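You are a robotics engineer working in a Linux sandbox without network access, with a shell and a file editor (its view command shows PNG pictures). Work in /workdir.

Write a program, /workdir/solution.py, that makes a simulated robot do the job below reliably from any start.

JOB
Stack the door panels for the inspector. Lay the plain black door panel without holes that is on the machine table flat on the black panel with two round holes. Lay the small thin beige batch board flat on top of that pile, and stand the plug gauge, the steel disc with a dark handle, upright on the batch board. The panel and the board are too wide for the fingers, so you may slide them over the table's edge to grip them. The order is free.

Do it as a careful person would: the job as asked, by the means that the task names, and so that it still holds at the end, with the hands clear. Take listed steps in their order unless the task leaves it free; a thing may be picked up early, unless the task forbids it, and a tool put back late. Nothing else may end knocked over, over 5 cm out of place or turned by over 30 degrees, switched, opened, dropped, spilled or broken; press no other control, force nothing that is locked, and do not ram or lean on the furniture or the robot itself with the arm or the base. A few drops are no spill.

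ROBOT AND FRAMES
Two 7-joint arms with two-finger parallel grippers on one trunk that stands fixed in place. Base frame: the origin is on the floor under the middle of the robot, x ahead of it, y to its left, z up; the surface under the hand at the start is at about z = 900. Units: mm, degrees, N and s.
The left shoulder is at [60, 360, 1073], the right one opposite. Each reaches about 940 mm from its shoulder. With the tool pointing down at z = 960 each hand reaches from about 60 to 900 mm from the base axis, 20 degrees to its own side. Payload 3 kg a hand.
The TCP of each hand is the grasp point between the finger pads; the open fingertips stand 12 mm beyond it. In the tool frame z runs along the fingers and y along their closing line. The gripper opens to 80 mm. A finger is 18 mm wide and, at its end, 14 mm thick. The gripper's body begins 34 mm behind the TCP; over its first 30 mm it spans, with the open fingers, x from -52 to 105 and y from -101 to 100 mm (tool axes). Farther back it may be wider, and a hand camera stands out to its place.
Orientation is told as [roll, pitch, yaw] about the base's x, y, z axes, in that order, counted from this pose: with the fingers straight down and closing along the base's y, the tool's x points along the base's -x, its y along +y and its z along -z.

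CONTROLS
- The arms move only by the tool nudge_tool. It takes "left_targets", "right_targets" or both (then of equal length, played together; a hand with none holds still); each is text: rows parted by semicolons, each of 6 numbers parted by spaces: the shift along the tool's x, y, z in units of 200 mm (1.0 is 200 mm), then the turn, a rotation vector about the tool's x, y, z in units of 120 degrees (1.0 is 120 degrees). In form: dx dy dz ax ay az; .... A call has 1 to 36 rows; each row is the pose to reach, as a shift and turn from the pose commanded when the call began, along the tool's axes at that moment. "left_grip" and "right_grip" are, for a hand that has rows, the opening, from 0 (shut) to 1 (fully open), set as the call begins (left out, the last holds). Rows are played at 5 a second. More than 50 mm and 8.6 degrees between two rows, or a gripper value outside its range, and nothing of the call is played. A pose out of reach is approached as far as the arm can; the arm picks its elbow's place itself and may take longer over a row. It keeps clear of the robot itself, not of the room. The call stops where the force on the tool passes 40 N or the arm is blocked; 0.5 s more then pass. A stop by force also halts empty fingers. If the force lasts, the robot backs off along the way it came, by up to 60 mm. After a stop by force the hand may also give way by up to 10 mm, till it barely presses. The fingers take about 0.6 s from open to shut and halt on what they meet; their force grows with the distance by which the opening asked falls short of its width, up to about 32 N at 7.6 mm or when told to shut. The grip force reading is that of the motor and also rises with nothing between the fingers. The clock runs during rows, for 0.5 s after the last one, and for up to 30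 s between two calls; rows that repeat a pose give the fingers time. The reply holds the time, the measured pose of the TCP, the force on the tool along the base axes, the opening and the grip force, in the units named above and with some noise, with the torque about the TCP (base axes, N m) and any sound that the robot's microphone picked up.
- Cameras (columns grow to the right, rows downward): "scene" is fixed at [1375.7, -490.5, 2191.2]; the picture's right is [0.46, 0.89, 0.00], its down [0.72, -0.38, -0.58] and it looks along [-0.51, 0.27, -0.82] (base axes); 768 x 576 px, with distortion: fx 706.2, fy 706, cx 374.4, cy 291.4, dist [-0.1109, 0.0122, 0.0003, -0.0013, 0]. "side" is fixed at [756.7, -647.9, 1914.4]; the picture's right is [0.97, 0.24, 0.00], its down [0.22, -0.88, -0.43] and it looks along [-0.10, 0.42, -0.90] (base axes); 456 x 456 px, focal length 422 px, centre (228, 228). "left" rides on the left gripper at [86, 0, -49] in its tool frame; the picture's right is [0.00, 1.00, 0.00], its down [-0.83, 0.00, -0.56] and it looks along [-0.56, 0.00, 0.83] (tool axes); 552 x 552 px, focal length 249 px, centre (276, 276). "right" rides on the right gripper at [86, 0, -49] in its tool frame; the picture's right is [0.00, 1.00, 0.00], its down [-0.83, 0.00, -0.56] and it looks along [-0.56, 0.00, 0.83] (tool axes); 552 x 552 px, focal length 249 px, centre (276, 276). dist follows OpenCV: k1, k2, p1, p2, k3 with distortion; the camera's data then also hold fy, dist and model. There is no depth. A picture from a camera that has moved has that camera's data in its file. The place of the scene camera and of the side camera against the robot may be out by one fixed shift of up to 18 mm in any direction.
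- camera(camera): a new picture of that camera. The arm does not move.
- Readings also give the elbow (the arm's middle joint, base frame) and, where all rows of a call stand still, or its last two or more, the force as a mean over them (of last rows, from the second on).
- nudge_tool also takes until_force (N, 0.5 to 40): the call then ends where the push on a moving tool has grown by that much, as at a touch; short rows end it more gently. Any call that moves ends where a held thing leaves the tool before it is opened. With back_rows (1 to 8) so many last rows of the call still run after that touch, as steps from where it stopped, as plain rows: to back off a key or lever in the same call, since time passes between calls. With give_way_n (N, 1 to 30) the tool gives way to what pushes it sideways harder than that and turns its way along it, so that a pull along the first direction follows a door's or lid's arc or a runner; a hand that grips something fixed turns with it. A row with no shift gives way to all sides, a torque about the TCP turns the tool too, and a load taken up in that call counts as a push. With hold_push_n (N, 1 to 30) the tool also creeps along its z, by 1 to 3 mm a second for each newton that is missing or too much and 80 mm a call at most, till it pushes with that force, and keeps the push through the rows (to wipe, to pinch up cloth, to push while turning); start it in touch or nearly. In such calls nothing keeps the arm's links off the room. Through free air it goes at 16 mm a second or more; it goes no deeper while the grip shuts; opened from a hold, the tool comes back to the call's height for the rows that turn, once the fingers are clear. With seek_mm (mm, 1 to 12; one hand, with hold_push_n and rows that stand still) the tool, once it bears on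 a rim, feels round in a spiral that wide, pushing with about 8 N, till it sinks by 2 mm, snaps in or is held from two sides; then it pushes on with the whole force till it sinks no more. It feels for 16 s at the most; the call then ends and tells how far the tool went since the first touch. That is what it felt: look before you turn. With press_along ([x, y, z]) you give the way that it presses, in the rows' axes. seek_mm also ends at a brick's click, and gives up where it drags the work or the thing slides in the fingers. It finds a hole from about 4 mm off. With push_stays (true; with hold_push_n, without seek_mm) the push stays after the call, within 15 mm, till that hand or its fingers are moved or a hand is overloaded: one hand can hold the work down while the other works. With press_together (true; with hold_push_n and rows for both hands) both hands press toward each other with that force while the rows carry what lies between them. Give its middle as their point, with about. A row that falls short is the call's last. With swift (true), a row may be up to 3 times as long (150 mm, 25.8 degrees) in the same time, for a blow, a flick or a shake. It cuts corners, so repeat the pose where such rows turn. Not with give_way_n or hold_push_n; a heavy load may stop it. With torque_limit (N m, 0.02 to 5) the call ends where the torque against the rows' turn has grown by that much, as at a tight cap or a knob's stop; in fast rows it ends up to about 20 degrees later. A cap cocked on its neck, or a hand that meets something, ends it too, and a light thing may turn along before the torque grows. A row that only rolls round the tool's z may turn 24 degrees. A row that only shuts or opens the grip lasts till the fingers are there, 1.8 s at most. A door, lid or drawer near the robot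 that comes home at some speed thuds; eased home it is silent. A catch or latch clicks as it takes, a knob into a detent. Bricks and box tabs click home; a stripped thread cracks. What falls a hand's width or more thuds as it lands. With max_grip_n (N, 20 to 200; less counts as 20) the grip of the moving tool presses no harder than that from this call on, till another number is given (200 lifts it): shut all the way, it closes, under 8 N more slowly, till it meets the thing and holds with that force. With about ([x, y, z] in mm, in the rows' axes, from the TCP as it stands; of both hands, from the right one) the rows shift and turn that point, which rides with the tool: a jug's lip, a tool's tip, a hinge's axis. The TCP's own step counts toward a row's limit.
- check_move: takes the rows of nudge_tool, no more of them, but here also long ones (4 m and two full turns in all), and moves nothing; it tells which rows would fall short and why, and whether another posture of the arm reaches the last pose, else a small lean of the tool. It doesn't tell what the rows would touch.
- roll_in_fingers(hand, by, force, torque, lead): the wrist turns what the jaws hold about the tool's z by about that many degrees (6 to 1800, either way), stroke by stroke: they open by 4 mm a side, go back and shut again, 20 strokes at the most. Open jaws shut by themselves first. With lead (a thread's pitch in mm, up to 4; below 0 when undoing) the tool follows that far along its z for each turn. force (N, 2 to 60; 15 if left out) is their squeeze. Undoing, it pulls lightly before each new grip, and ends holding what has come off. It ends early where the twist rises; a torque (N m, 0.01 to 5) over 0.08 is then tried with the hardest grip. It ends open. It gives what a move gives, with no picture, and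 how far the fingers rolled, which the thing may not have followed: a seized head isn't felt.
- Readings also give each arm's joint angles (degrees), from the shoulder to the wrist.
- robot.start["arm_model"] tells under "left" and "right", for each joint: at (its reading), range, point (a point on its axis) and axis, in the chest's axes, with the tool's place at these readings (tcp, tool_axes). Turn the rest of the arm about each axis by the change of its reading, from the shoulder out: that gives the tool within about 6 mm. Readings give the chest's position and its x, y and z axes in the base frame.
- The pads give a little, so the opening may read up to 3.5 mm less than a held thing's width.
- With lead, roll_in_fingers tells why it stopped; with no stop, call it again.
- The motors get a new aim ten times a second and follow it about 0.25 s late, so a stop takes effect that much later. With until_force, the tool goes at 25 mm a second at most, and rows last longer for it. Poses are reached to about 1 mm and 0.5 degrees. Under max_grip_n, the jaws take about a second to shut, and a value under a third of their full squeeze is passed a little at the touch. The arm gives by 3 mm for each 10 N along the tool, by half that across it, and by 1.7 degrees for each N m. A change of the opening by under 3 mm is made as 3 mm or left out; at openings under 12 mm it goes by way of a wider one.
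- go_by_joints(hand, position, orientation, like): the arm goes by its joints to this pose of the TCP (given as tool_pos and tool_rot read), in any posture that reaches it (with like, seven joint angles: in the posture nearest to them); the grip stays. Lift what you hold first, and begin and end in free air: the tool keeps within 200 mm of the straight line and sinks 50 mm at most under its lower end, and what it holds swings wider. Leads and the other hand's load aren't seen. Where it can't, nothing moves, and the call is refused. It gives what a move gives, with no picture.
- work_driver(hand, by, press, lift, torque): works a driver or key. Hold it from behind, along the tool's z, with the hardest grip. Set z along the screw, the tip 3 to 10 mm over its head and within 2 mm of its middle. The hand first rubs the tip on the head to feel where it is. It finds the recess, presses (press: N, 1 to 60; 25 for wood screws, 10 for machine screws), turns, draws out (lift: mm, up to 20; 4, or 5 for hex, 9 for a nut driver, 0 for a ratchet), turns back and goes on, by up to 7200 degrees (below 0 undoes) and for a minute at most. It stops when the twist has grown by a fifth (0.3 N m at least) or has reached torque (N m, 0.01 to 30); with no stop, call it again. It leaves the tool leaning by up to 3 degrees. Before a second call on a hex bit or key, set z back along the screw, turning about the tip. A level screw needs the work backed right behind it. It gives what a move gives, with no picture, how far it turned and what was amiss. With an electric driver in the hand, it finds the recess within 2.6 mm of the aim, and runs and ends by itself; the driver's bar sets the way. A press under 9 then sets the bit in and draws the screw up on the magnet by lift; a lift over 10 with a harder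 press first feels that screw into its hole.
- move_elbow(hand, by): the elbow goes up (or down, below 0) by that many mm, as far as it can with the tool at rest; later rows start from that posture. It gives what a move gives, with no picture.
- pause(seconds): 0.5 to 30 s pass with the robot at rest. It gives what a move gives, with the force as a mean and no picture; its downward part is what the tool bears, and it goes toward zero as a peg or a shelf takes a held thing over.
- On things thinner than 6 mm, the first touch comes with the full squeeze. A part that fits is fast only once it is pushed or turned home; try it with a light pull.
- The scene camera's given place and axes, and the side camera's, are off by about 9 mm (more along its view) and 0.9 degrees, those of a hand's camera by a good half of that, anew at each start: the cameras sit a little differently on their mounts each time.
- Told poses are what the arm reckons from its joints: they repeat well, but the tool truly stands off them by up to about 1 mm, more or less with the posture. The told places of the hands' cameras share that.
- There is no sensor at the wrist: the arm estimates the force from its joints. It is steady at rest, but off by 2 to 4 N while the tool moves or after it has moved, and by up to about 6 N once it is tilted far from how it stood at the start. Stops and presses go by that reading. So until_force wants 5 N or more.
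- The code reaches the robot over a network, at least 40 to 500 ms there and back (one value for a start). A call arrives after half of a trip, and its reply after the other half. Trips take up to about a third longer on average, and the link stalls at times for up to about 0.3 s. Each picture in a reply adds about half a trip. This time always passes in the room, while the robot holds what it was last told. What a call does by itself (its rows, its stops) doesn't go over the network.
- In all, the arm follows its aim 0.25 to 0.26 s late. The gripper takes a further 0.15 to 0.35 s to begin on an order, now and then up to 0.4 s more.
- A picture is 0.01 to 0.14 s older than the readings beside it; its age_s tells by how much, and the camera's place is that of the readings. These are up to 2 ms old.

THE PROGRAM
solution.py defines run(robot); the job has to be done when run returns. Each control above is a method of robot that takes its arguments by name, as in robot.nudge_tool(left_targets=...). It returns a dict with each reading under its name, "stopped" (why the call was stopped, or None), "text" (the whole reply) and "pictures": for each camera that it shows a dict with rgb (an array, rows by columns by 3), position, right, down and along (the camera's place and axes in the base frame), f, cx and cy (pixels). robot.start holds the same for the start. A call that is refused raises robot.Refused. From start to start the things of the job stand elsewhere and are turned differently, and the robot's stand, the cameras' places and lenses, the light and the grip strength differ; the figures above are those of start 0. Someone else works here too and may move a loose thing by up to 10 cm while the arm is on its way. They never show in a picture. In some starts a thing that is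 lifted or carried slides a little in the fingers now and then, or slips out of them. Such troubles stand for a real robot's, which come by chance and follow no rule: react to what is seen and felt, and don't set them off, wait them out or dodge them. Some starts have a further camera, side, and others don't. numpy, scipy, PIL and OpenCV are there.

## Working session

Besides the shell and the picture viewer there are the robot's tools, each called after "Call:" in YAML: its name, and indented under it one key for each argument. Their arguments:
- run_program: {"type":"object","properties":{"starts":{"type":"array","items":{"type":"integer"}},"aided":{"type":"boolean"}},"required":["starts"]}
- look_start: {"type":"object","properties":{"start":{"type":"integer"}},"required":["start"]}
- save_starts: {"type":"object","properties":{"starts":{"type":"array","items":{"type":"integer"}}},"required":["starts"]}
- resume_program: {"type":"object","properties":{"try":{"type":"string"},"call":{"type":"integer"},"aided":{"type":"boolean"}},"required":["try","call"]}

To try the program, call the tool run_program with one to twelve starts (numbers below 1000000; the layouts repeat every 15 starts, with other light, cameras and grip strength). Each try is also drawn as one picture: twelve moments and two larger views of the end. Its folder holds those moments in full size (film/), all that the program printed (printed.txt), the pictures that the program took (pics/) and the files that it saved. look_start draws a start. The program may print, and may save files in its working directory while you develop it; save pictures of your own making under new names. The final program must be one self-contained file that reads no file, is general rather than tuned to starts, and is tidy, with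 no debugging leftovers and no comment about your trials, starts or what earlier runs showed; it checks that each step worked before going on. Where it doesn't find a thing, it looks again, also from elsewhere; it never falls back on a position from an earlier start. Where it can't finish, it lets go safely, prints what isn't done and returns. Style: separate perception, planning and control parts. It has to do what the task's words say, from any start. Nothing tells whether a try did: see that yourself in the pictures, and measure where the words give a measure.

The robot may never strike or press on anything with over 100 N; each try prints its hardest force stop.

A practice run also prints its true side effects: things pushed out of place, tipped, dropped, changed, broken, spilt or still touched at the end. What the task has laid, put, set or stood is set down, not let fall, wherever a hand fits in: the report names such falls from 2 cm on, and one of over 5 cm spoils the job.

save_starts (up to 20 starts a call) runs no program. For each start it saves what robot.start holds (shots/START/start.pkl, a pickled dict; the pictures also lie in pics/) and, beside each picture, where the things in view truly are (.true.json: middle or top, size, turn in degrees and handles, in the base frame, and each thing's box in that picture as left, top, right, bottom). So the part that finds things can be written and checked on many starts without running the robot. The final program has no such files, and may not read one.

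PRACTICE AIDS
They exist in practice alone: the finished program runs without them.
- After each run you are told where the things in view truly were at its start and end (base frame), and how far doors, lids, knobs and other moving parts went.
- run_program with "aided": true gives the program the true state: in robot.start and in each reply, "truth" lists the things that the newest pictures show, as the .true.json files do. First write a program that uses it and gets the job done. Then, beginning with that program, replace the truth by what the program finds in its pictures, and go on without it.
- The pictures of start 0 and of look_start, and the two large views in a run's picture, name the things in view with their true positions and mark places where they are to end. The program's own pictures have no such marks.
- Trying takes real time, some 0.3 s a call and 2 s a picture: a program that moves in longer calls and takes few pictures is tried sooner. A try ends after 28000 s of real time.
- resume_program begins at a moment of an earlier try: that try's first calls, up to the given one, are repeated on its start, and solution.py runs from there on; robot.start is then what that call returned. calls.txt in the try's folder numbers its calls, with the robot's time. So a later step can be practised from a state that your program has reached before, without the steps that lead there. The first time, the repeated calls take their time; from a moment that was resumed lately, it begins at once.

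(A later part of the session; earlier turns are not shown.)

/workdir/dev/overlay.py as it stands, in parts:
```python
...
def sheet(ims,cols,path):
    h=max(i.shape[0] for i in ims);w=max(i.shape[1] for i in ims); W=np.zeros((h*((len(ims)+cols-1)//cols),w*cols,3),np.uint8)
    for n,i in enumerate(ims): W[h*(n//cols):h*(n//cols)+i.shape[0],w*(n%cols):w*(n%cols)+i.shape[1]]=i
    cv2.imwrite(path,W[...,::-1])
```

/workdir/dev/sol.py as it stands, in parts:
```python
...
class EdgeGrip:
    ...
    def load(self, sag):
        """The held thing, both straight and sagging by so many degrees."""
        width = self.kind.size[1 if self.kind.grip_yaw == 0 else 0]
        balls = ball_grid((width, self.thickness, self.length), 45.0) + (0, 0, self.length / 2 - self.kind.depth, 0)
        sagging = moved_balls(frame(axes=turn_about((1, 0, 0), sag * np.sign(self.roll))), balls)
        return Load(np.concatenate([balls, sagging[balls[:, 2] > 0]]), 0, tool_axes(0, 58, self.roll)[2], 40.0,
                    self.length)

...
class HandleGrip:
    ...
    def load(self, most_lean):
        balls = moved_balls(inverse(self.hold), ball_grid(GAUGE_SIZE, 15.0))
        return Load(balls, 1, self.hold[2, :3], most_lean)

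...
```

Call:
run_program:
  starts: [601,602,603,604,605,606,607,608,609,610,611,612]
  aided: false

```text
start 601: the program ran to its end; ended at 496 s after 269 calls; force stops 0; side effects: none; picture: runs/039_start601/film.png
truly, at the start (base frame, mm): door panel middle [714.0, -177.0, 909.0], turned 116.0 degrees; bored door panel middle [351.0, -622.0, 909.0], turned 14.0 degrees; batch board middle [4.0, -779.0, 903.0], turned 175.0 degrees; plug gauge middle [557.0, -447.0, 938.0], turned 28.0 degrees; second cup bit middle [675.0, -238.0, 1102.0], turned to 0.0 degrees (shut 0.0, open 360.0); first cup bit middle [847.0, -65.0, 1102.0], turned to 0.0 degrees (shut 0.0, open 360.0); second boring head middle [674.0, -237.0, 1290.0], slid to -0.0 (shut 0.0, open 192.0); first boring head middle [846.0, -64.0, 1290.0], slid to -0.0 (shut 0.0, open 192.0); wood chip middle [936.0, 16.0, 902.0], turned -105.0 degrees
truly, at the end (base frame, mm): door panel middle [351.0, -632.0, 927.0], turned -166.0 degrees; bored door panel middle [351.0, -622.0, 909.0], turned 14.0 degrees; batch board middle [348.0, -632.0, 936.0], turned -156.0 degrees; plug gauge middle [347.0, -632.0, 977.0], turned -112.0 degrees
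truly, parts that move: second cup bit turns from 0 (shut) to 360 (open) degrees: 0 at the start, 0 to 0 on the way, 0 at the end; first cup bit turns from 0 (shut) to 360 (open) degrees: 0 at the start, 0 to 0 on the way, 0 at the end; second boring head slides from 0 (shut) to 192 (open) mm: -0 at the start, -0 to -0 on the way, -0 at the end; first boring head slides from 0 (shut) to 192 (open) mm: -0 at the start, -0 to -0 on the way, -0 at the end; counter reset button slides from 0 (shut) to 5 (open) mm: -0 at the start, -0 to -0 on the way, -0 at the end; first head switch turns from 0 (shut) to 90 (open) degrees: 90 at the start, 90 to 90 on the way, 90 at the end; second head switch turns from 0 (shut) to 90 (open) degrees: 90 at the start, 90 to 90 on the way, 90 at the end; drill head switch turns from 0 (shut) to 90 (open) degrees: 0 at the start, 0 to 0 on the way, 0 at the end
Done: the pile is stacked and the hands are clear.

start 602: the program ran to its end; ended at 575 s after 247 calls; force stops 0; side effects: none; picture: runs/039_start602/film.png
truly, at the start (base frame, mm): door panel middle [266.0, 658.0, 909.0], turned 57.0 degrees; bored door panel middle [562.0, 377.0, 909.0], turned 133.0 degrees; batch board middle [887.0, 118.0, 903.0], turned 89.0 degrees; plug gauge middle [774.0, 687.0, 938.0], turned -2.0 degrees; second boring head middle [201.0, 709.0, 1290.0], slid to -0.0 (shut 0.0, open 192.0); second cup bit middle [202.0, 710.0, 1102.0], turned to 0.0 degrees (shut 0.0, open 360.0)
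truly, at the end (base frame, mm): door panel middle [565.0, 378.0, 927.0], turned 134.0 degrees; bored door panel middle [562.0, 377.0, 909.0], turned 133.0 degrees; batch board middle [565.0, 378.0, 939.0], turned 84.0 degrees; plug gauge middle [565.0, 379.0, 980.0], turned -22.0 degrees; first boring head middle [29.0, 882.0, 1290.0], slid to -0.0 (shut 0.0, open 192.0); second boring head middle [201.0, 709.0, 1290.0], slid to -0.0 (shut 0.0, open 192.0); second cup bit middle [202.0, 710.0, 1102.0], turned to 0.0 degrees (shut 0.0, open 360.0); second depth wheel middle [170.0, 678.0, 1398.0], turned to 180.0 degrees (shut 0.0, open 180.0); wood chip middle [-17.0, 1011.0, 902.0], turned -25.0 degrees
truly, parts that move: second boring head slides from 0 (shut) to 192 (open) mm: -0 at the start, -0 to -0 on the way, -0 at the end; second cup bit turns from 0 (shut) to 360 (open) degrees: 0 at the start, 0 to 0 on the way, 0 at the end; first boring head slides from 0 (shut) to 192 (open) mm: -0 at the start, -0 to -0 on the way, -0 at the end; second depth wheel turns from 0 (shut) to 180 (open) degrees: 180 at the start, 180 to 180 on the way, 180 at the end; bore button slides from 0 (shut) to 5 (open) mm: -0 at the start, -0 to -0 on the way, -0 at the end; motor start button slides from 0 (shut) to 5 (open) mm: -0 at the start, -0 to -0 on the way, -0 at the end; counter reset button slides from 0 (shut) to 5 (open) mm: -0 at the start, -0 to -0 on the way, -0 at the end; motor stop button slides from 0 (shut) to 5 (open) mm: -0 at the start, -0 to -0 on the way, -0 at the end
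Done: the pile is stacked and the hands are clear.

start 603: the program ran to its end; ended at 406 s after 193 calls; force stops 2, the hardest at 40 N; side effects: none; picture: runs/039_start603/film.png
truly, at the start (base frame, mm): door panel middle [741.0, -124.0, 909.0], turned 74.0 degrees; bored door panel middle [383.0, -453.0, 909.0], turned -141.0 degrees; batch board middle [91.0, -632.0, 903.0], turned -62.0 degrees; plug gauge middle [444.0, -701.0, 938.0], turned 50.0 degrees; motor start button middle [653.0, -766.0, 1085.0], slid to -0.0 (shut 0.0, open 5.0); motor stop button middle [604.0, -816.0, 1085.0], slid to -0.0 (shut 0.0, open 5.0); bore button middle [706.0, -713.0, 1085.0], slid to -0.0 (shut 0.0, open 5.0); first head switch middle [547.0, -865.0, 1085.0], turned to 90.0 degrees (shut 0.0, open 90.0); second head switch middle [505.0, -908.0, 1085.0], turned to 90.0 degrees (shut 0.0, open 90.0); drill head switch middle [462.0, -950.0, 1085.0], turned to 0.0 degrees (shut 0.0, open 90.0)
truly, at the end (base frame, mm): door panel middle [378.0, -452.0, 927.0], turned -142.0 degrees; bored door panel middle [383.0, -453.0, 909.0], turned -141.0 degrees; batch board middle [378.0, -453.0, 936.0], turned -152.0 degrees; plug gauge middle [377.0, -453.0, 977.0], turned 70.0 degrees
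truly, parts that move: motor start button slides from 0 (shut) to 5 (open) mm: -0 at the start, -0 to -0 on the way, -0 at the end; motor stop button slides from 0 (shut) to 5 (open) mm: -0 at the start, -0 to -0 on the way, -0 at the end; bore button slides from 0 (shut) to 5 (open) mm: -0 at the start, -0 to -0 on the way, -0 at the end; first head switch turns from 0 (shut) to 90 (open) degrees: 90 at the start, 90 to 90 on the way, 90 at the end; second head switch turns from 0 (shut) to 90 (open) degrees: 90 at the start, 90 to 90 on the way, 90 at the end; drill head switch turns from 0 (shut) to 90 (open) degrees: 0 at the start, 0 to 0 on the way, 0 at the end; mains switch turns from 0 (shut) to 90 (open) degrees: 90 at the start, 90 to 90 on the way, 90 at the end; emergency stop button slides from 0 (shut) to 12 (open) mm: 0 at the start, 0 to 0 on the way, 0 at the end
Done: the pile is stacked and the hands are clear.

start 604: the program ran to its end; ended at 362 s after 207 calls; force stops 2, the hardest at 40 N; side effects: none; picture: runs/039_start604/film.png
truly, at the start (base frame, mm): door panel middle [726.0, -235.0, 909.0], turned 105.0 degrees; bored door panel middle [370.0, -606.0, 909.0], turned -150.0 degrees; batch board middle [166.0, -804.0, 903.0], turned 139.0 degrees; plug gauge middle [697.0, -812.0, 938.0], turned 89.0 degrees; second cup bit middle [746.0, -238.0, 1102.0], turned to 0.0 degrees (shut 0.0, open 360.0); second boring head middle [745.0, -237.0, 1290.0], slid to -0.0 (shut 0.0, open 192.0); second depth wheel middle [713.0, -205.0, 1398.0], turned to 180.0 degrees (shut 0.0, open 180.0); first cup bit middle [918.0, -65.0, 1102.0], turned to 0.0 degrees (shut 0.0, open 360.0)
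truly, at the end (base frame, mm): door panel middle [373.0, -617.0, 927.0], turned -150.0 degrees; bored door panel middle [370.0, -606.0, 909.0], turned -150.0 degrees; batch board middle [372.0, -616.0, 936.0], turned -150.0 degrees; plug gauge middle [371.0, -618.0, 977.0], turned -132.0 degrees
truly, parts that move: second cup bit turns from 0 (shut) to 360 (open) degrees: 0 at the start, 0 to 0 on the way, 0 at the end; second boring head slides from 0 (shut) to 192 (open) mm: -0 at the start, -0 to -0 on the way, -0 at the end; second depth wheel turns from 0 (shut) to 180 (open) degrees: 180 at the start, 180 to 180 on the way, 180 at the end; first cup bit turns from 0 (shut) to 360 (open) degrees: 0 at the start, 0 to 0 on the way, 0 at the end; first boring head slides from 0 (shut) to 192 (open) mm: -0 at the start, -0 to -0 on the way, -0 at the end; emergency stop button slides from 0 (shut) to 12 (open) mm: 0 at the start, 0 to 0 on the way, 0 at the end; drill head switch turns from 0 (shut) to 90 (open) degrees: 0 at the start, 0 to 0 on the way, 0 at the end; second head switch turns from 0 (shut) to 90 (open) degrees: 90 at the start, 90 to 90 on the way, 90 at the end
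Done: the pile is stacked and the hands are clear.

start 605: the program ran to its end; ended at 447 s after 206 calls; force stops 2, the hardest at 40 N; side effects: none; picture: runs/039_start605/film.png
truly, at the start (base frame, mm): door panel middle [597.0, 369.0, 909.0], turned -101.0 degrees; bored door panel middle [666.0, -156.0, 909.0], turned 108.0 degrees; batch board middle [611.0, -535.0, 903.0], turned -173.0 degrees; plug gauge middle [904.0, 195.0, 938.0], turned 90.0 degrees; second cup bit middle [646.0, 409.0, 1102.0], turned to 0.0 degrees (shut 0.0, open 360.0); second boring head middle [644.0, 409.0, 1290.0], slid to -0.0 (shut 0.0, open 192.0); second depth wheel middle [600.0, 409.0, 1398.0], turned to 180.0 degrees (shut 0.0, open 180.0)
truly, at the end (base frame, mm): door panel middle [662.0, -158.0, 927.0], turned -72.0 degrees; bored door panel middle [666.0, -156.0, 909.0], turned 108.0 degrees; batch board middle [663.0, -157.0, 936.0], turned -72.0 degrees; plug gauge middle [664.0, -158.0, 977.0], turned 50.0 degrees
truly, parts that move: second cup bit turns from 0 (shut) to 360 (open) degrees: 0 at the start, 0 to 0 on the way, 0 at the end; second boring head slides from 0 (shut) to 192 (open) mm: -0 at the start, -0 to -0 on the way, -0 at the end; second depth wheel turns from 0 (shut) to 180 (open) degrees: 180 at the start, 180 to 180 on the way, 180 at the end; first boring head slides from 0 (shut) to 192 (open) mm: -0 at the start, -0 to -0 on the way, -0 at the end; first cup bit turns from 0 (shut) to 360 (open) degrees: 0 at the start, 0 to 0 on the way, 0 at the end; hinge arm turns from 0 (shut) to 100 (open) degrees: -0 at the start, -0 to -0 on the way, -0 at the end; hinge arm turns from 0 (shut)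 to 100 (open) degrees: -0 at the start, -0 to -0 on the way, -0 at the end; hinge arm turns from 0 (shut) to 100 (open) degrees: -0 at the start, -0 to -0 on the way, -0 at the end
Setback: the batch board is not where it was taken to be.
Done: the pile is stacked and the hands are clear.

start 606: the program ran to its end; ended at 575 s after 318 calls; force stops 0; side effects: batch board tipped; picture: runs/039_start606/film.png
truly, at the start (base frame, mm): door panel middle [536.0, 515.0, 909.0], turned -154.0 degrees; bored door panel middle [601.0, -175.0, 909.0], turned 0.0 degrees; batch board middle [471.0, -496.0, 903.0], turned 25.0 degrees; plug gauge middle [771.0, 6.0, 938.0], turned 70.0 degrees
truly, at the end (base frame, mm): door panel middle [602.0, -168.0, 927.0], turned 180.0 degrees; bored door panel middle [601.0, -175.0, 909.0], turned 0.0 degrees; batch board middle [524.0, -525.0, 970.0], turned -20.0 degrees; plug gauge middle [771.0, 6.0, 938.0], turned 70.0 degrees
truly, parts that move: second cup bit turns from 0 (shut) to 360 (open) degrees: 0 at the start, 0 to 0 on the way, 0 at the end; second boring head slides from 0 (shut) to 192 (open) mm: -0 at the start, -0 to -0 on the way, -0 at the end; second depth wheel turns from 0 (shut) to 180 (open) degrees: 180 at the start, 180 to 180 on the way, 180 at the end; first boring head slides from 0 (shut) to 192 (open) mm: -0 at the start, -0 to -0 on the way, -0 at the end; first cup bit turns from 0 (shut) to 360 (open) degrees: 0 at the start, 0 to 0 on the way, 0 at the end; first depth wheel turns from 0 (shut) to 180 (open) degrees: 180 at the start, 180 to 180 on the way, 180 at the end; hinge arm turns from 0 (shut) to 100 (open) degrees: -0 at the start, -0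 to -0 on the way, -0 at the end; hinge arm turns from 0 (shut) to 100 (open) degrees: -0 at the start, -0 to -0 on the way, -0 at the end
Setback: the right arm has not come into the planned posture.
Setback: the batch board is not where it was taken to be.
Setback: the held thing has slipped out of the fingers.
Setback: no place is found from which to look for the batch board.
Not done: the batch board is not seen on the plain panel; the plug gauge is not seen on the batch board.

start 607: the program ran to its end; ended at 411 s after 230 calls; force stops 1, the hardest at 40 N; side effects: none; picture: runs/039_start607/film.png
truly, at the start (base frame, mm): door panel middle [827.0, -116.0, 909.0], turned -166.0 degrees; bored door panel middle [465.0, -590.0, 909.0], turned -141.0 degrees; batch board middle [188.0, -706.0, 903.0], turned 155.0 degrees; plug gauge middle [665.0, -417.0, 938.0], turned -20.0 degrees; motor start button middle [724.0, -837.0, 1085.0], slid to -0.0 (shut 0.0, open 5.0); second head switch middle [576.0, -978.0, 1085.0], turned to 90.0 degrees (shut 0.0, open 90.0)
truly, at the end (base frame, mm): door panel middle [463.0, -586.0, 927.0], turned -141.0 degrees; bored door panel middle [466.0, -591.0, 909.0], turned -140.0 degrees; batch board middle [454.0, -567.0, 938.0], turned -148.0 degrees; plug gauge middle [454.0, -566.0, 979.0], turned -61.0 degrees
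truly, parts that move: motor start button slides from 0 (shut) to 5 (open) mm: -0 at the start, -0 to -0 on the way, -0 at the end; second head switch turns from 0 (shut) to 90 (open) degrees: 90 at the start, 90 to 90 on the way, 90 at the end; emergency stop button slides from 0 (shut) to 12 (open) mm: 0 at the start, 0 to 0 on the way, 0 at the end; drill head switch turns from 0 (shut) to 90 (open) degrees: 0 at the start, 0 to 0 on the way, 0 at the end; mains switch turns from 0 (shut) to 90 (open) degrees: 90 at the start, 90 to 90 on the way, 90 at the end; second cup bit turns from 0 (shut) to 360 (open) degrees: 0 at the start, 0 to 0 on the way, 0 at the end; second boring head slides from 0 (shut) to 192 (open) mm: -0 at the start, -0 to -0 on the way, -0 at the end; second depth wheel turns from 0 (shut) to 180 (open) degrees: 180 at the start, 180 to 180 on the way, 180 at the end
Setback: the batch board is not where it was taken to be.
Setback: the held thing has slipped out of the fingers.
Done: the pile is stacked and the hands are clear.

start 608: the program ran to its end; ended at 495 s after 264 calls; force stops 2, the hardest at 40 N; side effects: none; picture: runs/039_start608/film.png
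truly, at the start (base frame, mm): door panel middle [791.0, -180.0, 909.0], turned -82.0 degrees; bored door panel middle [337.0, -605.0, 909.0], turned 47.0 degrees; batch board middle [51.0, -817.0, 903.0], turned -168.0 degrees; plug gauge middle [702.0, -505.0, 938.0], turned 165.0 degrees; second cup bit middle [746.0, -238.0, 1102.0], turned to 0.0 degrees (shut 0.0, open 360.0); second boring head middle [745.0, -237.0, 1290.0], slid to -0.0 (shut 0.0, open 192.0); second depth wheel middle [713.0, -205.0, 1398.0], turned to 180.0 degrees (shut 0.0, open 180.0); first cup bit middle [918.0, -65.0, 1102.0], turned to 0.0 degrees (shut 0.0, open 360.0); first boring head middle [917.0, -64.0, 1290.0], slid to -0.0 (shut 0.0, open 192.0)
truly, at the end (base frame, mm): door panel middle [342.0, -610.0, 927.0], turned 47.0 degrees; bored door panel middle [337.0, -605.0, 909.0], turned 47.0 degrees; batch board middle [341.0, -611.0, 936.0], turned -143.0 degrees; plug gauge middle [339.0, -612.0, 977.0], turned 25.0 degrees
truly, parts that move: second cup bit turns from 0 (shut) to 360 (open) degrees: 0 at the start, 0 to 0 on the way, 0 at the end; second boring head slides from 0 (shut) to 192 (open) mm: -0 at the start, -0 to -0 on the way, -0 at the end; second depth wheel turns from 0 (shut) to 180 (open) degrees: 180 at the start, 180 to 180 on the way, 180 at the end; first cup bit turns from 0 (shut) to 360 (open) degrees: 0 at the start, 0 to 0 on the way, 0 at the end; first boring head slides from 0 (shut) to 192 (open) mm: -0 at the start, -0 to -0 on the way, -0 at the end; motor start button slides from 0 (shut) to 5 (open) mm: -0 at the start, -0 to -0 on the way, -0 at the end; bore button slides from 0 (shut) to 5 (open) mm: -0 at the start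, -0 to -0 on the way, -0 at the end; motor stop button slides from 0 (shut) to 5 (open) mm: -0 at the start, -0 to -0 on the way, -0 at the end
Setback: the held thing has slipped out of the fingers.
Setback: the batch board is not where it was taken to be.
Done: the pile is stacked and the hands are clear.

start 609: the program ran to its end; ended at 346 s after 200 calls; force stops 1, the hardest at 40 N; side effects: none; picture: runs/039_start609/film.png
truly, at the start (base frame, mm): door panel middle [569.0, 236.0, 909.0], turned -115.0 degrees; bored door panel middle [579.0, -190.0, 909.0], turned -96.0 degrees; batch board middle [522.0, -554.0, 903.0], turned 40.0 degrees; plug gauge middle [820.0, -275.0, 938.0], turned -150.0 degrees; second cup bit middle [596.0, 309.0, 1102.0], turned to 0.0 degrees (shut 0.0, open 360.0); second boring head middle [594.0, 309.0, 1290.0], slid to -0.0 (shut 0.0, open 192.0); second depth wheel middle [550.0, 309.0, 1398.0], turned to 180.0 degrees (shut 0.0, open 180.0)
truly, at the end (base frame, mm): door panel middle [574.0, -187.0, 927.0], turned -96.0 degrees; bored door panel middle [579.0, -190.0, 909.0], turned -96.0 degrees; batch board middle [575.0, -188.0, 936.0], turned 94.0 degrees; plug gauge middle [574.0, -189.0, 977.0], turned -110.0 degrees
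truly, parts that move: second cup bit turns from 0 (shut) to 360 (open) degrees: 0 at the start, 0 to 0 on the way, 0 at the end; second boring head slides from 0 (shut) to 192 (open) mm: -0 at the start, -0 to -0 on the way, -0 at the end; second depth wheel turns from 0 (shut) to 180 (open) degrees: 180 at the start, 180 to 180 on the way, 180 at the end; hinge arm turns from 0 (shut) to 100 (open) degrees: -0 at the start, -0 to -0 on the way, -0 at the end; hinge arm turns from 0 (shut) to 100 (open) degrees: -0 at the start, -0 to -0 on the way, -0 at the end; hinge arm turns from 0 (shut) to 100 (open) degrees: -0 at the start, -0 to -0 on the way, -0 at the end; air valve lever turns from 0 (shut) to 90 (open) degrees: 90 at the start, 90 to 90 on the way, 90 at the end; emergency stop button slides from 0 (shut) to 12 (open) mm: 0 at the start, 0 to 0 on the way, 0 at the end
Done: the pile is stacked and the hands are clear.

start 610: the program ran to its end; ended at 450 s after 230 calls; force stops 2, the hardest at 40 N; side effects: none; picture: runs/039_start610/film.png
truly, at the start (base frame, mm): door panel middle [609.0, 604.0, 909.0], turned -88.0 degrees; bored door panel middle [605.0, -56.0, 909.0], turned -50.0 degrees; batch board middle [507.0, -390.0, 903.0], turned 25.0 degrees; plug gauge middle [870.0, 188.0, 938.0], turned -5.0 degrees; second cup bit middle [596.0, 609.0, 1102.0], turned to 0.0 degrees (shut 0.0, open 360.0); second boring head middle [594.0, 609.0, 1290.0], slid to -0.0 (shut 0.0, open 192.0); hinge arm middle [747.0, -529.0, 940.0], turned to -0.0 degrees (shut 0.0, open 100.0); second depth wheel middle [550.0, 609.0, 1398.0], turned to 180.0 degrees (shut 0.0, open 180.0)
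truly, at the end (base frame, mm): door panel middle [614.0, -51.0, 927.0], turned 130.0 degrees; bored door panel middle [605.0, -56.0, 909.0], turned -50.0 degrees; batch board middle [615.0, -53.0, 936.0], turned 140.0 degrees; plug gauge middle [616.0, -53.0, 977.0], turned -85.0 degrees
truly, parts that move: second cup bit turns from 0 (shut) to 360 (open) degrees: 0 at the start, 0 to 0 on the way, 0 at the end; second boring head slides from 0 (shut) to 192 (open) mm: -0 at the start, -0 to -0 on the way, -0 at the end; hinge arm turns from 0 (shut) to 100 (open) degrees: -0 at the start, -0 to -0 on the way, -0 at the end; second depth wheel turns from 0 (shut) to 180 (open) degrees: 180 at the start, 180 to 180 on the way, 180 at the end; first boring head slides from 0 (shut) to 192 (open) mm: -0 at the start, -0 to -0 on the way, -0 at the end; first cup bit turns from 0 (shut) to 360 (open) degrees: 0 at the start, 0 to 0 on the way, 0 at the end; hinge arm turns from 0 (shut) to 100 (open) degrees: -0 at the start, -0 to -0 on the way, -0 at the end; hinge arm turns from 0 (shut) to 100 (open) degrees: -0 at the start, -0 to -0 on the way, -0 at the end
Setback: the batch board is not where it was taken to be.
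Done: the pile is stacked and the hands are clear.

start 611: the program ran to its end; ended at 463 s after 222 calls; force stops 1, the hardest at 40 N; side effects: none; picture: runs/039_start611/film.png
truly, at the start (base frame, mm): door panel middle [560.0, 481.0, 909.0], turned -98.0 degrees; bored door panel middle [645.0, -176.0, 909.0], turned 101.0 degrees; batch board middle [538.0, -471.0, 903.0], turned 23.0 degrees; plug gauge middle [642.0, 191.0, 938.0], turned -99.0 degrees; bore button middle [904.0, -5.0, 1085.0], slid to -0.0 (shut 0.0, open 5.0); second cup bit middle [496.0, 409.0, 1102.0], turned to 0.0 degrees (shut 0.0, open 360.0); motor start button middle [904.0, -80.0, 1085.0], slid to -0.0 (shut 0.0, open 5.0); second boring head middle [494.0, 409.0, 1290.0], slid to -0.0 (shut 0.0, open 192.0); motor stop button middle [904.0, -150.0, 1085.0], slid to -0.0 (shut 0.0, open 5.0); second depth wheel middle [449.0, 409.0, 1398.0], turned to 180.0 degrees (shut 0.0, open 180.0); second head switch middle [899.0, -285.0, 1085.0], turned to 90.0 degrees (shut 0.0, open 90.0); emergency stop button middle [883.0, -420.0, 1090.0], slid to 0.0 (shut 0.0, open 12.0); drill head switch middle [899.0, -345.0, 1085.0], turned to 0.0 degrees (shut 0.0, open 90.0); first head switch middle [899.0, -225.0, 1085.0], turned to 90.0 degrees (shut 0.0, open 90.0)
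truly, at the end (base frame, mm): door panel middle [636.0, -176.0, 927.0], turned -79.0 degrees; bored door panel middle [645.0, -176.0, 909.0], turned 101.0 degrees; batch board middle [637.0, -177.0, 936.0], turned 101.0 degrees; plug gauge middle [638.0, -177.0, 977.0], turned -99.0 degrees; first boring head middle [494.0, 653.0, 1290.0], slid to -0.0 (shut 0.0, open 192.0); first cup bit middle [496.0, 653.0, 1102.0], turned to 0.0 degrees (shut 0.0, open 360.0); second depth wheel middle [449.0, 409.0, 1398.0], turned to 180.0 degrees (shut 0.0, open 180.0); second boring head middle [494.0, 409.0, 1290.0], slid to -0.0 (shut 0.0, open 192.0); second cup bit middle [496.0, 409.0, 1102.0], turned to 0.0 degrees (shut 0.0, open 360.0); wood chip middle [501.0, 773.0, 902.0], turned -60.0 degrees
truly, parts that move: bore button slides from 0 (shut) to 5 (open) mm: -0 at the start, -0 to -0 on the way, -0 at the end; second cup bit turns from 0 (shut) to 360 (open) degrees: 0 at the start, 0 to 0 on the way, 0 at the end; motor start button slides from 0 (shut) to 5 (open) mm: -0 at the start, -0 to -0 on the way, -0 at the end; second boring head slides from 0 (shut) to 192 (open) mm: -0 at the start, -0 to -0 on the way, -0 at the end; motor stop button slides from 0 (shut) to 5 (open) mm: -0 at the start, -0 to -0 on the way, -0 at the end; second depth wheel turns from 0 (shut) to 180 (open) degrees: 180 at the start, 180 to 180 on the way, 180 at the end; second head switch turns from 0 (shut) to 90 (open) degrees: 90 at the start, 90 to 90 on the way, 90 at the end; emergency stop button slides from 0 (shut) to 12 (open) mm: 0 at the start, 0 to 0 on the way, 0 at the end
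Done: the pile is stacked and the hands are clear.

start 612: the program ran to its end; ended at 893 s after 488 calls; force stops 2, the hardest at 40 N; side effects: none; picture: runs/039_start612/film.png
truly, at the start (base frame, mm): door panel middle [478.0, 446.0, 909.0], turned -58.0 degrees; bored door panel middle [443.0, 24.0, 909.0], turned 95.0 degrees; batch board middle [401.0, -260.0, 903.0], turned -8.0 degrees; plug gauge middle [864.0, -26.0, 938.0], turned 11.0 degrees; mains switch middle [900.0, -315.0, 1175.0], turned to 90.0 degrees (shut 0.0, open 90.0); emergency stop button middle [883.0, -320.0, 1090.0], slid to 0.0 (shut 0.0, open 12.0); drill head switch middle [899.0, -245.0, 1085.0], turned to 0.0 degrees (shut 0.0, open 90.0); second head switch middle [899.0, -185.0, 1085.0], turned to 90.0 degrees (shut 0.0, open 90.0); bore button middle [904.0, 95.0, 1085.0], slid to -0.0 (shut 0.0, open 5.0); first head switch middle [899.0, -125.0, 1085.0], turned to 90.0 degrees (shut 0.0, open 90.0); motor start button middle [904.0, 20.0, 1085.0], slid to -0.0 (shut 0.0, open 5.0); counter reset button middle [904.0, -50.0, 1175.0], slid to -0.0 (shut 0.0, open 5.0); air valve lever middle [887.0, -441.0, 1120.0], turned to 90.0 degrees (shut 0.0, open 90.0); motor stop button middle [904.0, -50.0, 1085.0], slid to -0.0 (shut 0.0, open 5.0); second boring head middle [494.0, 509.0, 1290.0], slid to -0.0 (shut 0.0, open 192.0)
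truly, at the end (base frame, mm): door panel middle [447.0, 24.0, 927.0], turned 95.0 degrees; bored door panel middle [443.0, 24.0, 909.0], turned 95.0 degrees; batch board middle [446.0, 28.0, 936.0], turned 85.0 degrees; plug gauge middle [446.0, 29.0, 977.0], turned 49.0 degrees
truly, parts that move: mains switch turns from 0 (shut) to 90 (open) degrees: 90 at the start, 90 to 90 on the way, 90 at the end; emergency stop button slides from 0 (shut) to 12 (open) mm: 0 at the start, 0 to 0 on the way, 0 at the end; drill head switch turns from 0 (shut) to 90 (open) degrees: 0 at the start, 0 to 0 on the way, 0 at the end; second head switch turns from 0 (shut) to 90 (open) degrees: 90 at the start, 90 to 90 on the way, 90 at the end; bore button slides from 0 (shut) to 5 (open) mm: -0 at the start, -0 to -0 on the way, -0 at the end; first head switch turns from 0 (shut) to 90 (open) degrees: 90 at the start, 90 to 90 on the way, 90 at the end; motor start button slides from 0 (shut) to 5 (open) mm: -0 at the start, -0 to -0 on the way, -0 at the end; counter reset button slides from 0 (shut) to 5 (open) mm: -0 at the start, -0 to -0 on the way, -0 at the end
Setback: the held thing has slipped out of the fingers.
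Setback: the held thing has slipped out of the fingers.
Setback: the held thing has slipped out of the fingers.
Setback: the held thing has slipped out of the fingers.
Setback: the held thing has slipped out of the fingers.
Setback: the held thing has slipped out of the fingers.
Done: the pile is stacked and the hands are clear.
```

```bash
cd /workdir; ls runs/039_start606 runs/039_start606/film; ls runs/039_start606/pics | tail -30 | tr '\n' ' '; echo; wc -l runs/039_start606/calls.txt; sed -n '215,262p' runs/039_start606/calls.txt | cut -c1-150
```

```text
runs/039_start606:
calls.txt
film
film.png
pics
printed.txt
solution.py

runs/039_start606/film:
00_0s.png
01_55s.png
02_88s.png
03_137s.png
04_210s.png
05_291s.png
06_357s.png
07_420s.png
08_451s.png
09_513s.png
10_543s.png
11_575s.png
321_left.json 321_left.png 322_side.json 322_side.png 327_scene.json 327_scene.png 328_left.json 328_left.png 329_side.json 329_side.png 333_scene.json 333_scene.png 334_left.json 334_left.png 335_side.json 335_side.png 338_scene.json 338_scene.png 339_left.json 339_left.png 340_side.json 340_side.png 341_scene.json 341_scene.png 342_side.json 342_side.png 349_scene.json 349_scene.png 350_side.json 350_side.png 
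318 runs/039_start606/calls.txt
215 430.6 s nudge_tool
216 430.7 s camera
217 430.9 s camera
218 431.2 s camera
219 434.5 s nudge_tool
220 436.0 s go_by_joints
221 437.7 s nudge_tool
222 438.9 s go_by_joints
223 439.0 s camera
224 439.2 s camera
225 439.5 s camera
226 444.2 s nudge_tool
227 444.3 s camera
228 444.6 s camera
229 444.8 s camera
230 449.2 s nudge_tool
231 451.1 s go_by_joints
232 451.3 s camera
233 451.5 s camera
234 451.7 s camera
235 454.8 s go_by_joints
236 456.2 s go_by_joints
237 457.5 s go_by_joints
238 457.7 s camera
239 457.9 s camera
240 458.1 s camera
241 461.6 s nudge_tool
242 462.8 s go_by_joints
243 462.9 s camera
244 463.1 s camera
245 463.4 s camera
246 466.5 s nudge_tool
247 468.7 s go_by_joints
248 470.6 s nudge_tool
249 471.9 s go_by_joints
250 473.7 s nudge_tool
251 475.0 s go_by_joints
252 476.9 s nudge_tool
253 478.2 s go_by_joints
254 479.8 s nudge_tool
255 481.1 s go_by_joints
256 482.8 s nudge_tool
257 484.1 s go_by_joints
258 485.8 s nudge_tool
259 486.8 s go_by_joints
260 487.0 s camera
261 487.2 s camera
262 487.4 s camera
```

View /workdir/runs/039_start606/film.png

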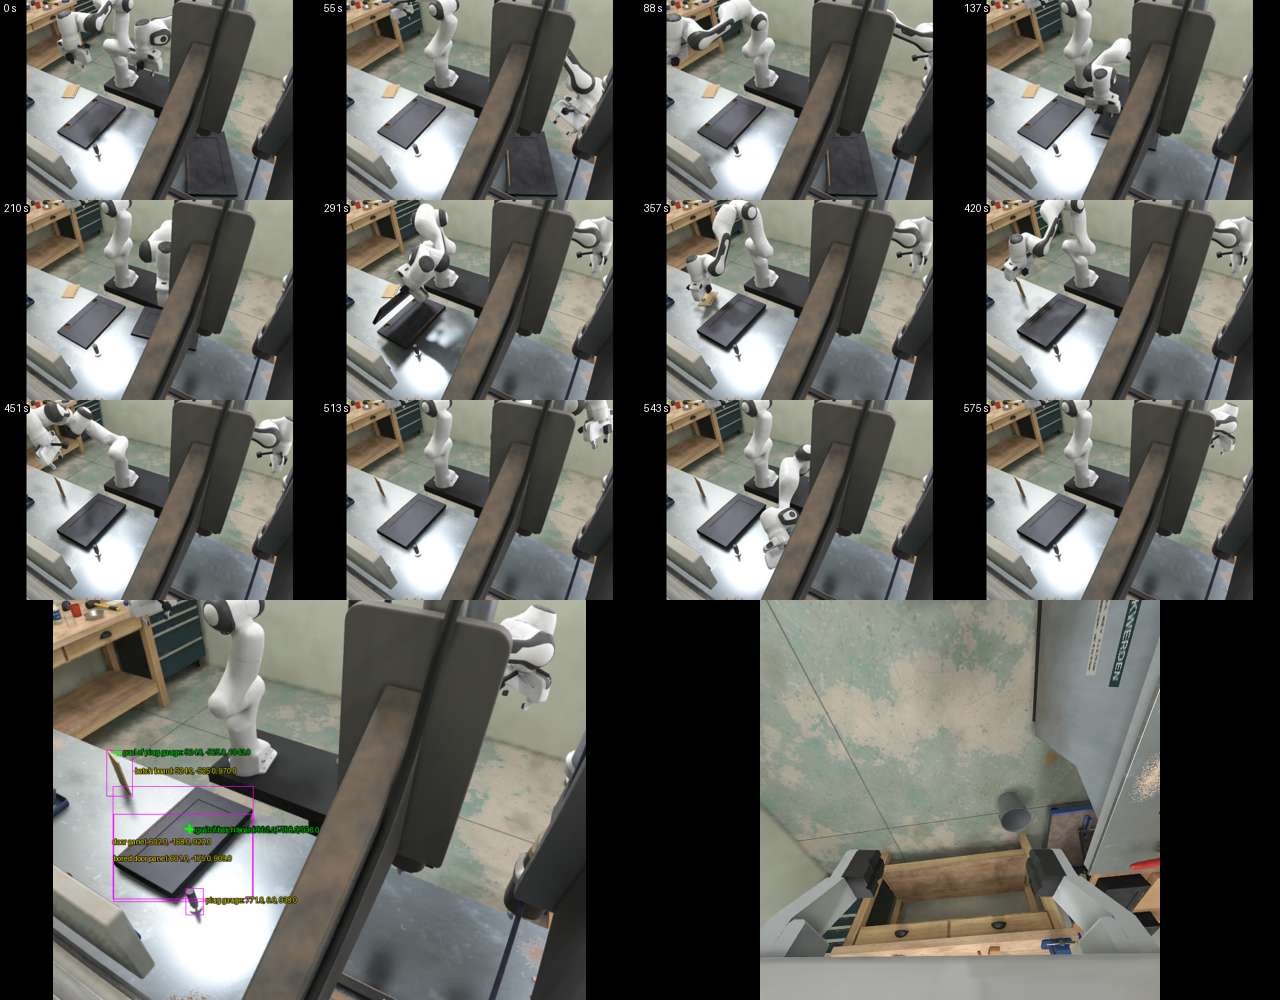

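```bash
cd /workdir && sed -n '188,214p' runs/039_start606/calls.txt | tr '\n' ';'; echo; ls runs/039_start606/pics | grep png | awk -F_ '$1>=205 && $1<=245' | tr '\n' ' '; echo; ls runs/039_start612/film; ls runs/039_start612/pics | grep -c png; sed -n 1,114p parts/72_handling.py
```

```text
188 380.9 s nudge_tool;189 382.5 s go_by_joints;190 384.1 s nudge_tool;191 385.7 s go_by_joints;192 387.7 s nudge_tool;193 389.2 s go_by_joints;194 389.3 s camera;195 389.6 s camera;196 389.8 s camera;197 392.9 s nudge_tool;198 395.7 s nudge_tool;199 402.1 s nudge_tool;200 408.8 s nudge_tool;201 410.6 s nudge_tool;202 413.6 s nudge_tool;203 415.4 s nudge_tool;204 415.6 s camera;205 415.8 s camera;206 418.3 s go_by_joints;207 419.6 s go_by_joints;208 419.7 s camera;209 419.9 s camera;210 420.1 s camera;211 424.5 s nudge_tool;212 425.9 s go_by_joints;213 428.4 s nudge_tool;214 429.8 s go_by_joints;
205_side.png 215_scene.png 216_right.png 217_side.png 224_scene.png 225_right.png 226_side.png 235_scene.png 236_side.png 239_scene.png 240_right.png 241_side.png 
00_0s.png
01_72s.png
02_152s.png
03_287s.png
04_447s.png
05_524s.png
06_601s.png
07_697s.png
08_781s.png
09_814s.png
10_854s.png
11_893s.png
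143
# ======================================================================================
# Control: handling the things
# ======================================================================================

@contextmanager
def retreating(arm, poses):
    """Takes the open hand out of harm's way through these poses if what is done inside fails."""
    try:
        yield
    except Setback:
        if not arm.is_holding:
            arm.set_opening(FULL_OPENING)
            arm.try_move(poses() if callable(poses) else poses, step=10, turn=3)
        raise


def feel_top(arm, touch, sink):
    """Sends the hand so far below the top of a thing; gives how far over the touch pose that top is."""
    arm.move([shifted(touch, 5 * UP)], step=5, until_force=10)
    for depth in (sink, sink + 2, sink + 4):
        arm.persist([shifted(touch, -depth * UP)], 0.8, 1)
        if arm.pose[2, 3] - arm.aim[2, 3] > max(1.2, sink - 2):
            return arm.pose[2, 3] - touch[2, 3]
    raise Setback("the fingers find nothing to press on")


def pinch_frame(arm, touch):
    """Takes a panel's frame between the fingers; gives how far over the touch pose the hand is then."""
    level = feel_top(arm, touch, 2.5) + 1.1
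    if level > PANEL_RECESS + 0.3:
        raise Setback("the finger has not come down into the panel's field")
    for opening in (FULL_OPENING, FRAME_WIDTH + 10, FRAME_WIDTH - np.clip(150 / arm.strength, 5, 9)):
        arm.opening = opening
        arm.persist([shifted(touch, level * UP)] * (1 if opening == FULL_OPENING else 5), 1, 1)
    if abs(arm.width - FRAME_WIDTH) > 2.5:
        raise Setback("the fingers have not got hold of the panel's frame")
    return level


def slide_with(arm, course):
    """Puts the hand on a flat thing, slides it and takes the hand off again; gives how the hand has moved."""
    touch, manner = course.legs["touch"][0], course.manner

    def has_lost_it():
        return manner is PINCH and abs(arm.width - FRAME_WIDTH) > 2.5

    with retreating(arm, lambda: [shifted(arm.pose, HOVER * UP)]):
        level = pinch_frame(arm, touch) if manner is PINCH else feel_top(arm, touch, manner.sink) - manner.sink
        start = arm.aim
        way = interpolate(start, [shifted(pose, level * UP) for pose in course.legs["slide"]], 10, 2.2)
        for part in np.array_split(way, math.ceil(len(way) / 12)):
            arm.persist(part, 11, 2.5, unless=has_lost_it)
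            if has_lost_it():
                break
        print("  slid", round(level + manner.sink, 1), np.round(arm.pose[:3, 3] - arm.aim[:3, 3], 1), arm.width, arm._reading("force"))  # DEV
        end = way[nearest_pose(way, arm.aim)]
        if manner is PINCH:
            arm.opening = FRAME_WIDTH + 14
            arm.persist([arm.aim] * 4, 1, 1)
        arm.persist([shifted(end, (manner.sink + 4) * UP)], 4, 2)
    arm.opening = FULL_OPENING
    arm.move([shifted(end, (HOVER - level) * UP)], step=12)
    return end @ inverse(start)


def pick_up(arm, course, thickness):
    """Reaches in, shuts the fingers on the thing and lifts it."""
    legs = course.legs
    with retreating(arm, legs["ready"]):
        arm.move(legs["reach"], step=5, until_force=12)
        if not arm.take_hold(thickness):
            raise Setback("the fingers have not got hold of the thing")
    print("held", arm.width, arm.grip_force, arm._reading("force"))  # DEV
    with retreating(arm, lambda: [shifted(backed_off(arm.pose, 50), 20 * UP)]):
        lifted = arm.try_move(legs.get("tilt", []) + legs["lift"], step=12, turn=3)
    print("lifted", arm.width, arm.grip_force, arm._reading("force"))  # DEV
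    if not lifted:
        undo_pick(arm, course)
        raise Setback("the thing has not come up freely")


def undo_pick(arm, course):
    """Goes back through the course that has picked a thing up, and lets go of it where it lay."""
    legs = course.legs
    steps = interpolate(legs["reach"][0], legs["reach"] + legs.get("tilt", []) + legs["lift"], 6, 2.5)
    arm.try_move(steps[nearest_pose(steps, arm.aim)::-1], step=7, turn=3)
    arm.let_go(arm.width + 8, FULL_OPENING)
    arm.move(legs["ready"], step=8)


def lay_down(arm, course):
    """Lands a flat thing on its far edge, eases the near edge down and draws the finger out."""
    legs = course.legs
    arm.move(legs["land"][:1], step=6)
    print("landed", arm.width, arm._reading("force"))  # DEV
    arm.move(legs["land"][1:], step=10, turn=2.5)
    print("lowered", arm.width, arm._reading("force"))  # DEV
    arm.let_go(*np.linspace(arm.width, FULL_OPENING, 5)[1:])
    outward = (legs["draw"][0] - legs["ease"][-1])[:3, 3]
    with retreating(arm, lambda: [shifted(arm.pose, 2 * outward + 4 * UP), shifted(arm.pose, 2 * outward + 45 * UP)]):
        arm.move(legs["ease"], step=6, turn=2.5)
        print("eased", arm._reading("force"))  # DEV
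        arm.move(legs["draw"], step=3)
    arm.move(legs["leave"], step=12)


def stand_down(arm, course):
    """Lowers the gauge till it stands, opens the fingers and draws back."""
    land = course.legs["land"][0]
    if arm.try_move([shifted(land, 14 * UP)], step=5, until_force=8):
        arm.try_move([shifted(land, -5 * UP)], step=1.5, until_force=6)
    print("stood", np.round(arm.pose[:3, 3] - land[:3, 3], 1), arm.width, arm._reading("force"))  # DEV
    arm.let_go(arm.width + 8, FULL_OPENING)
    arm.move([shifted(pose, (arm.aim[2, 3] - land[2, 3]) * UP) for pose in course.legs["leave"]], step=10)
```

View /workdir/runs/039_start612/film.png

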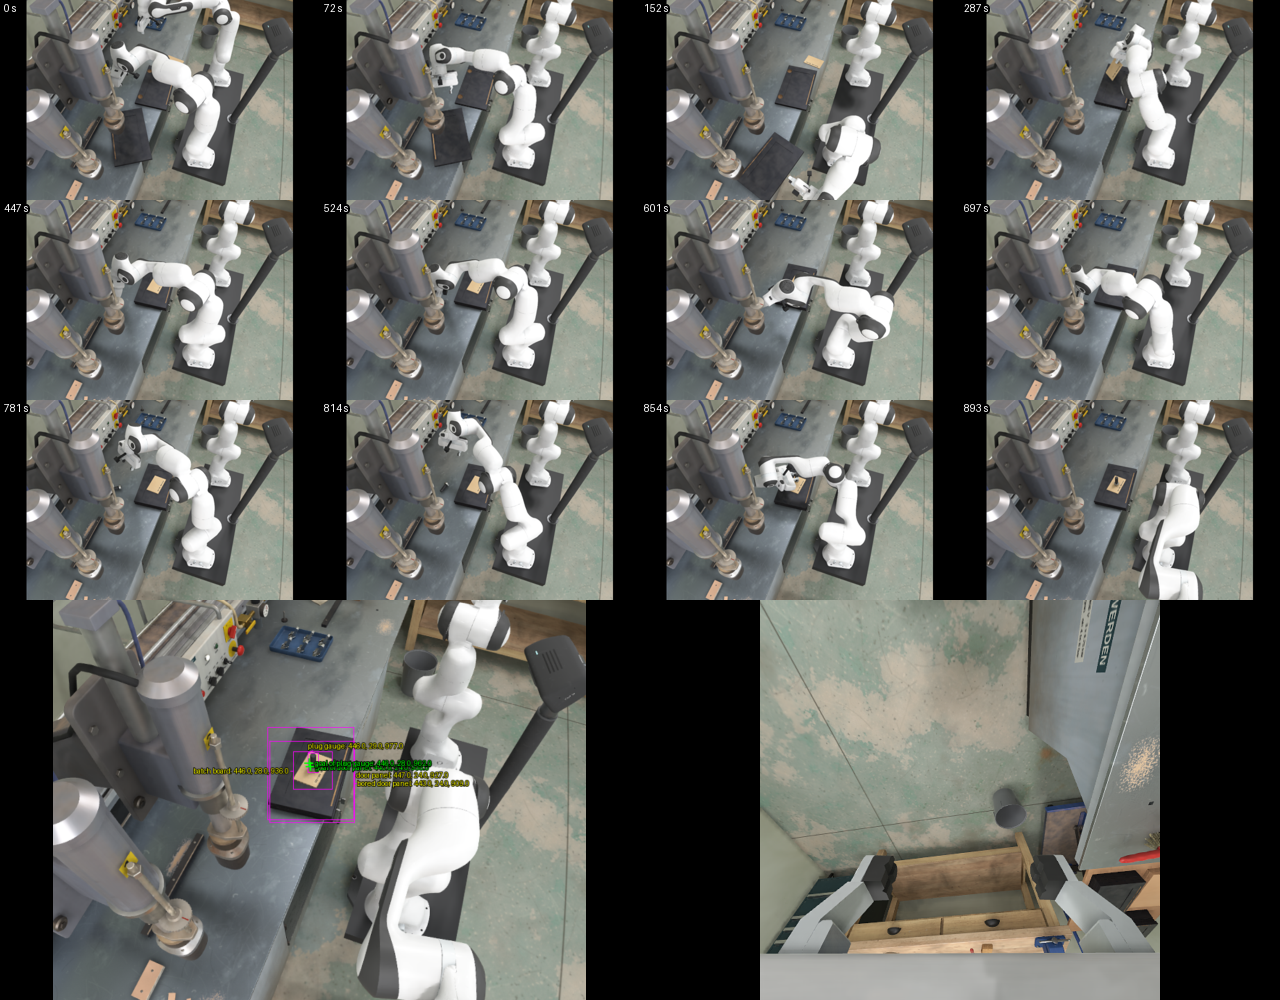

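```bash
cd /workdir && python3 - <<'EOF'
import glob,json,re,numpy as np,cv2
fs=sorted(glob.glob('runs/039_start612/pics/*.png'),key=lambda f:int(f.split('/')[-1].split('_')[0]))
hand=[f for f in fs if 'left' in f or 'right' in f]
for f in hand[-32:]:
    j=json.load(open(f[:-4]+'.json')); print(f.split('/')[-1][:-4],np.round(j['position']).astype(int).tolist(),np.round(j['along'],1).tolist(),end=' | ')
ims=[]
for f in hand[-30:]:
    im=cv2.resize(cv2.imread(f)[60:500,56:496],(210,210),interpolation=cv2.INTER_AREA); cv2.putText(im,f.split('/')[-1][:-4],(3,14),0,.5,(0,255,255),1); ims.append(im)
cv2.imwrite('out/sheet.png',np.vstack([np.hstack(ims[i:i+6]) for i in range(0,30,6)]))
print(); print(list(j))
EOF
```

```text
142_left [258, -124, 902] [0.6, -0.8, 0.0] | 152_left [355, -22, 1116] [0.6, 0.5, -0.6] | 168_left [444, 25, 1185] [0.3, -0.1, -1.0] | 187_right [733, -25, 996] [0.9, -0.0, -0.4] | 204_right [710, 45, 1198] [-0.3, 0.2, -1.0] | 211_right [539, 124, 1097] [0.7, -0.4, -0.7] | 230_left [588, 81, 1026] [0.5, -0.2, -0.8] | 238_left [606, 254, 1003] [0.6, -0.0, -0.8] | 249_left [559, 195, 1096] [0.7, 0.4, -0.7] | 255_left [527, 332, 1156] [0.7, -0.4, -0.7] | 270_left [565, 255, 992] [0.8, -0.0, -0.6] | 281_left [446, 25, 1270] [0.1, 0.3, -1.0] | 285_left [496, 167, 1096] [0.7, 0.4, -0.7] | 300_left [712, 251, 1025] [-0.6, -0.1, -0.8] | 327_right [510, 160, 1096] [0.7, 0.4, -0.6] | 339_left [411, 333, 1108] [0.8, -0.4, -0.4] | 358_right [643, 238, 1054] [-0.1, -0.0, -1.0] | 380_left [484, 164, 1097] [0.7, 0.4, -0.7] | 387_left [452, 300, 1155] [0.7, -0.4, -0.7] | 395_left [699, 252, 1025] [-0.5, -0.1, -0.8] | 406_left [519, 332, 1002] [0.6, -0.0, -0.8] | 418_left [739, 274, 1096] [-0.7, 0.4, -0.7] | 424_left [636, 333, 1200] [0.1, -0.3, -1.0] | 433_left [731, 334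, 992] [-0.8, -0.0, -0.6] | 446_left [662, 133, 1197] [-0.1, -0.3, -1.0] | 452_left [806, 266, 1097] [-0.4, -0.7, -0.7] | 456_left [829, 213, 992] [-0.7, -0.4, -0.6] | 471_left [643, 30, 1197] [0.0, -0.3, -1.0] | 476_left [670, 271, 1096] [-0.0, -0.8, -0.7] | 485_left [688, 249, 993] [-0.2, -0.8, -0.6] | 495_left [472, 51, 1124] [-0.5, -0.4, -0.7] | 504_left [444, 26, 1236] [0.3, 0.2, -1.0] | 
['position', 'right', 'down', 'along', 'f', 'cx', 'cy', 'age_s']
```

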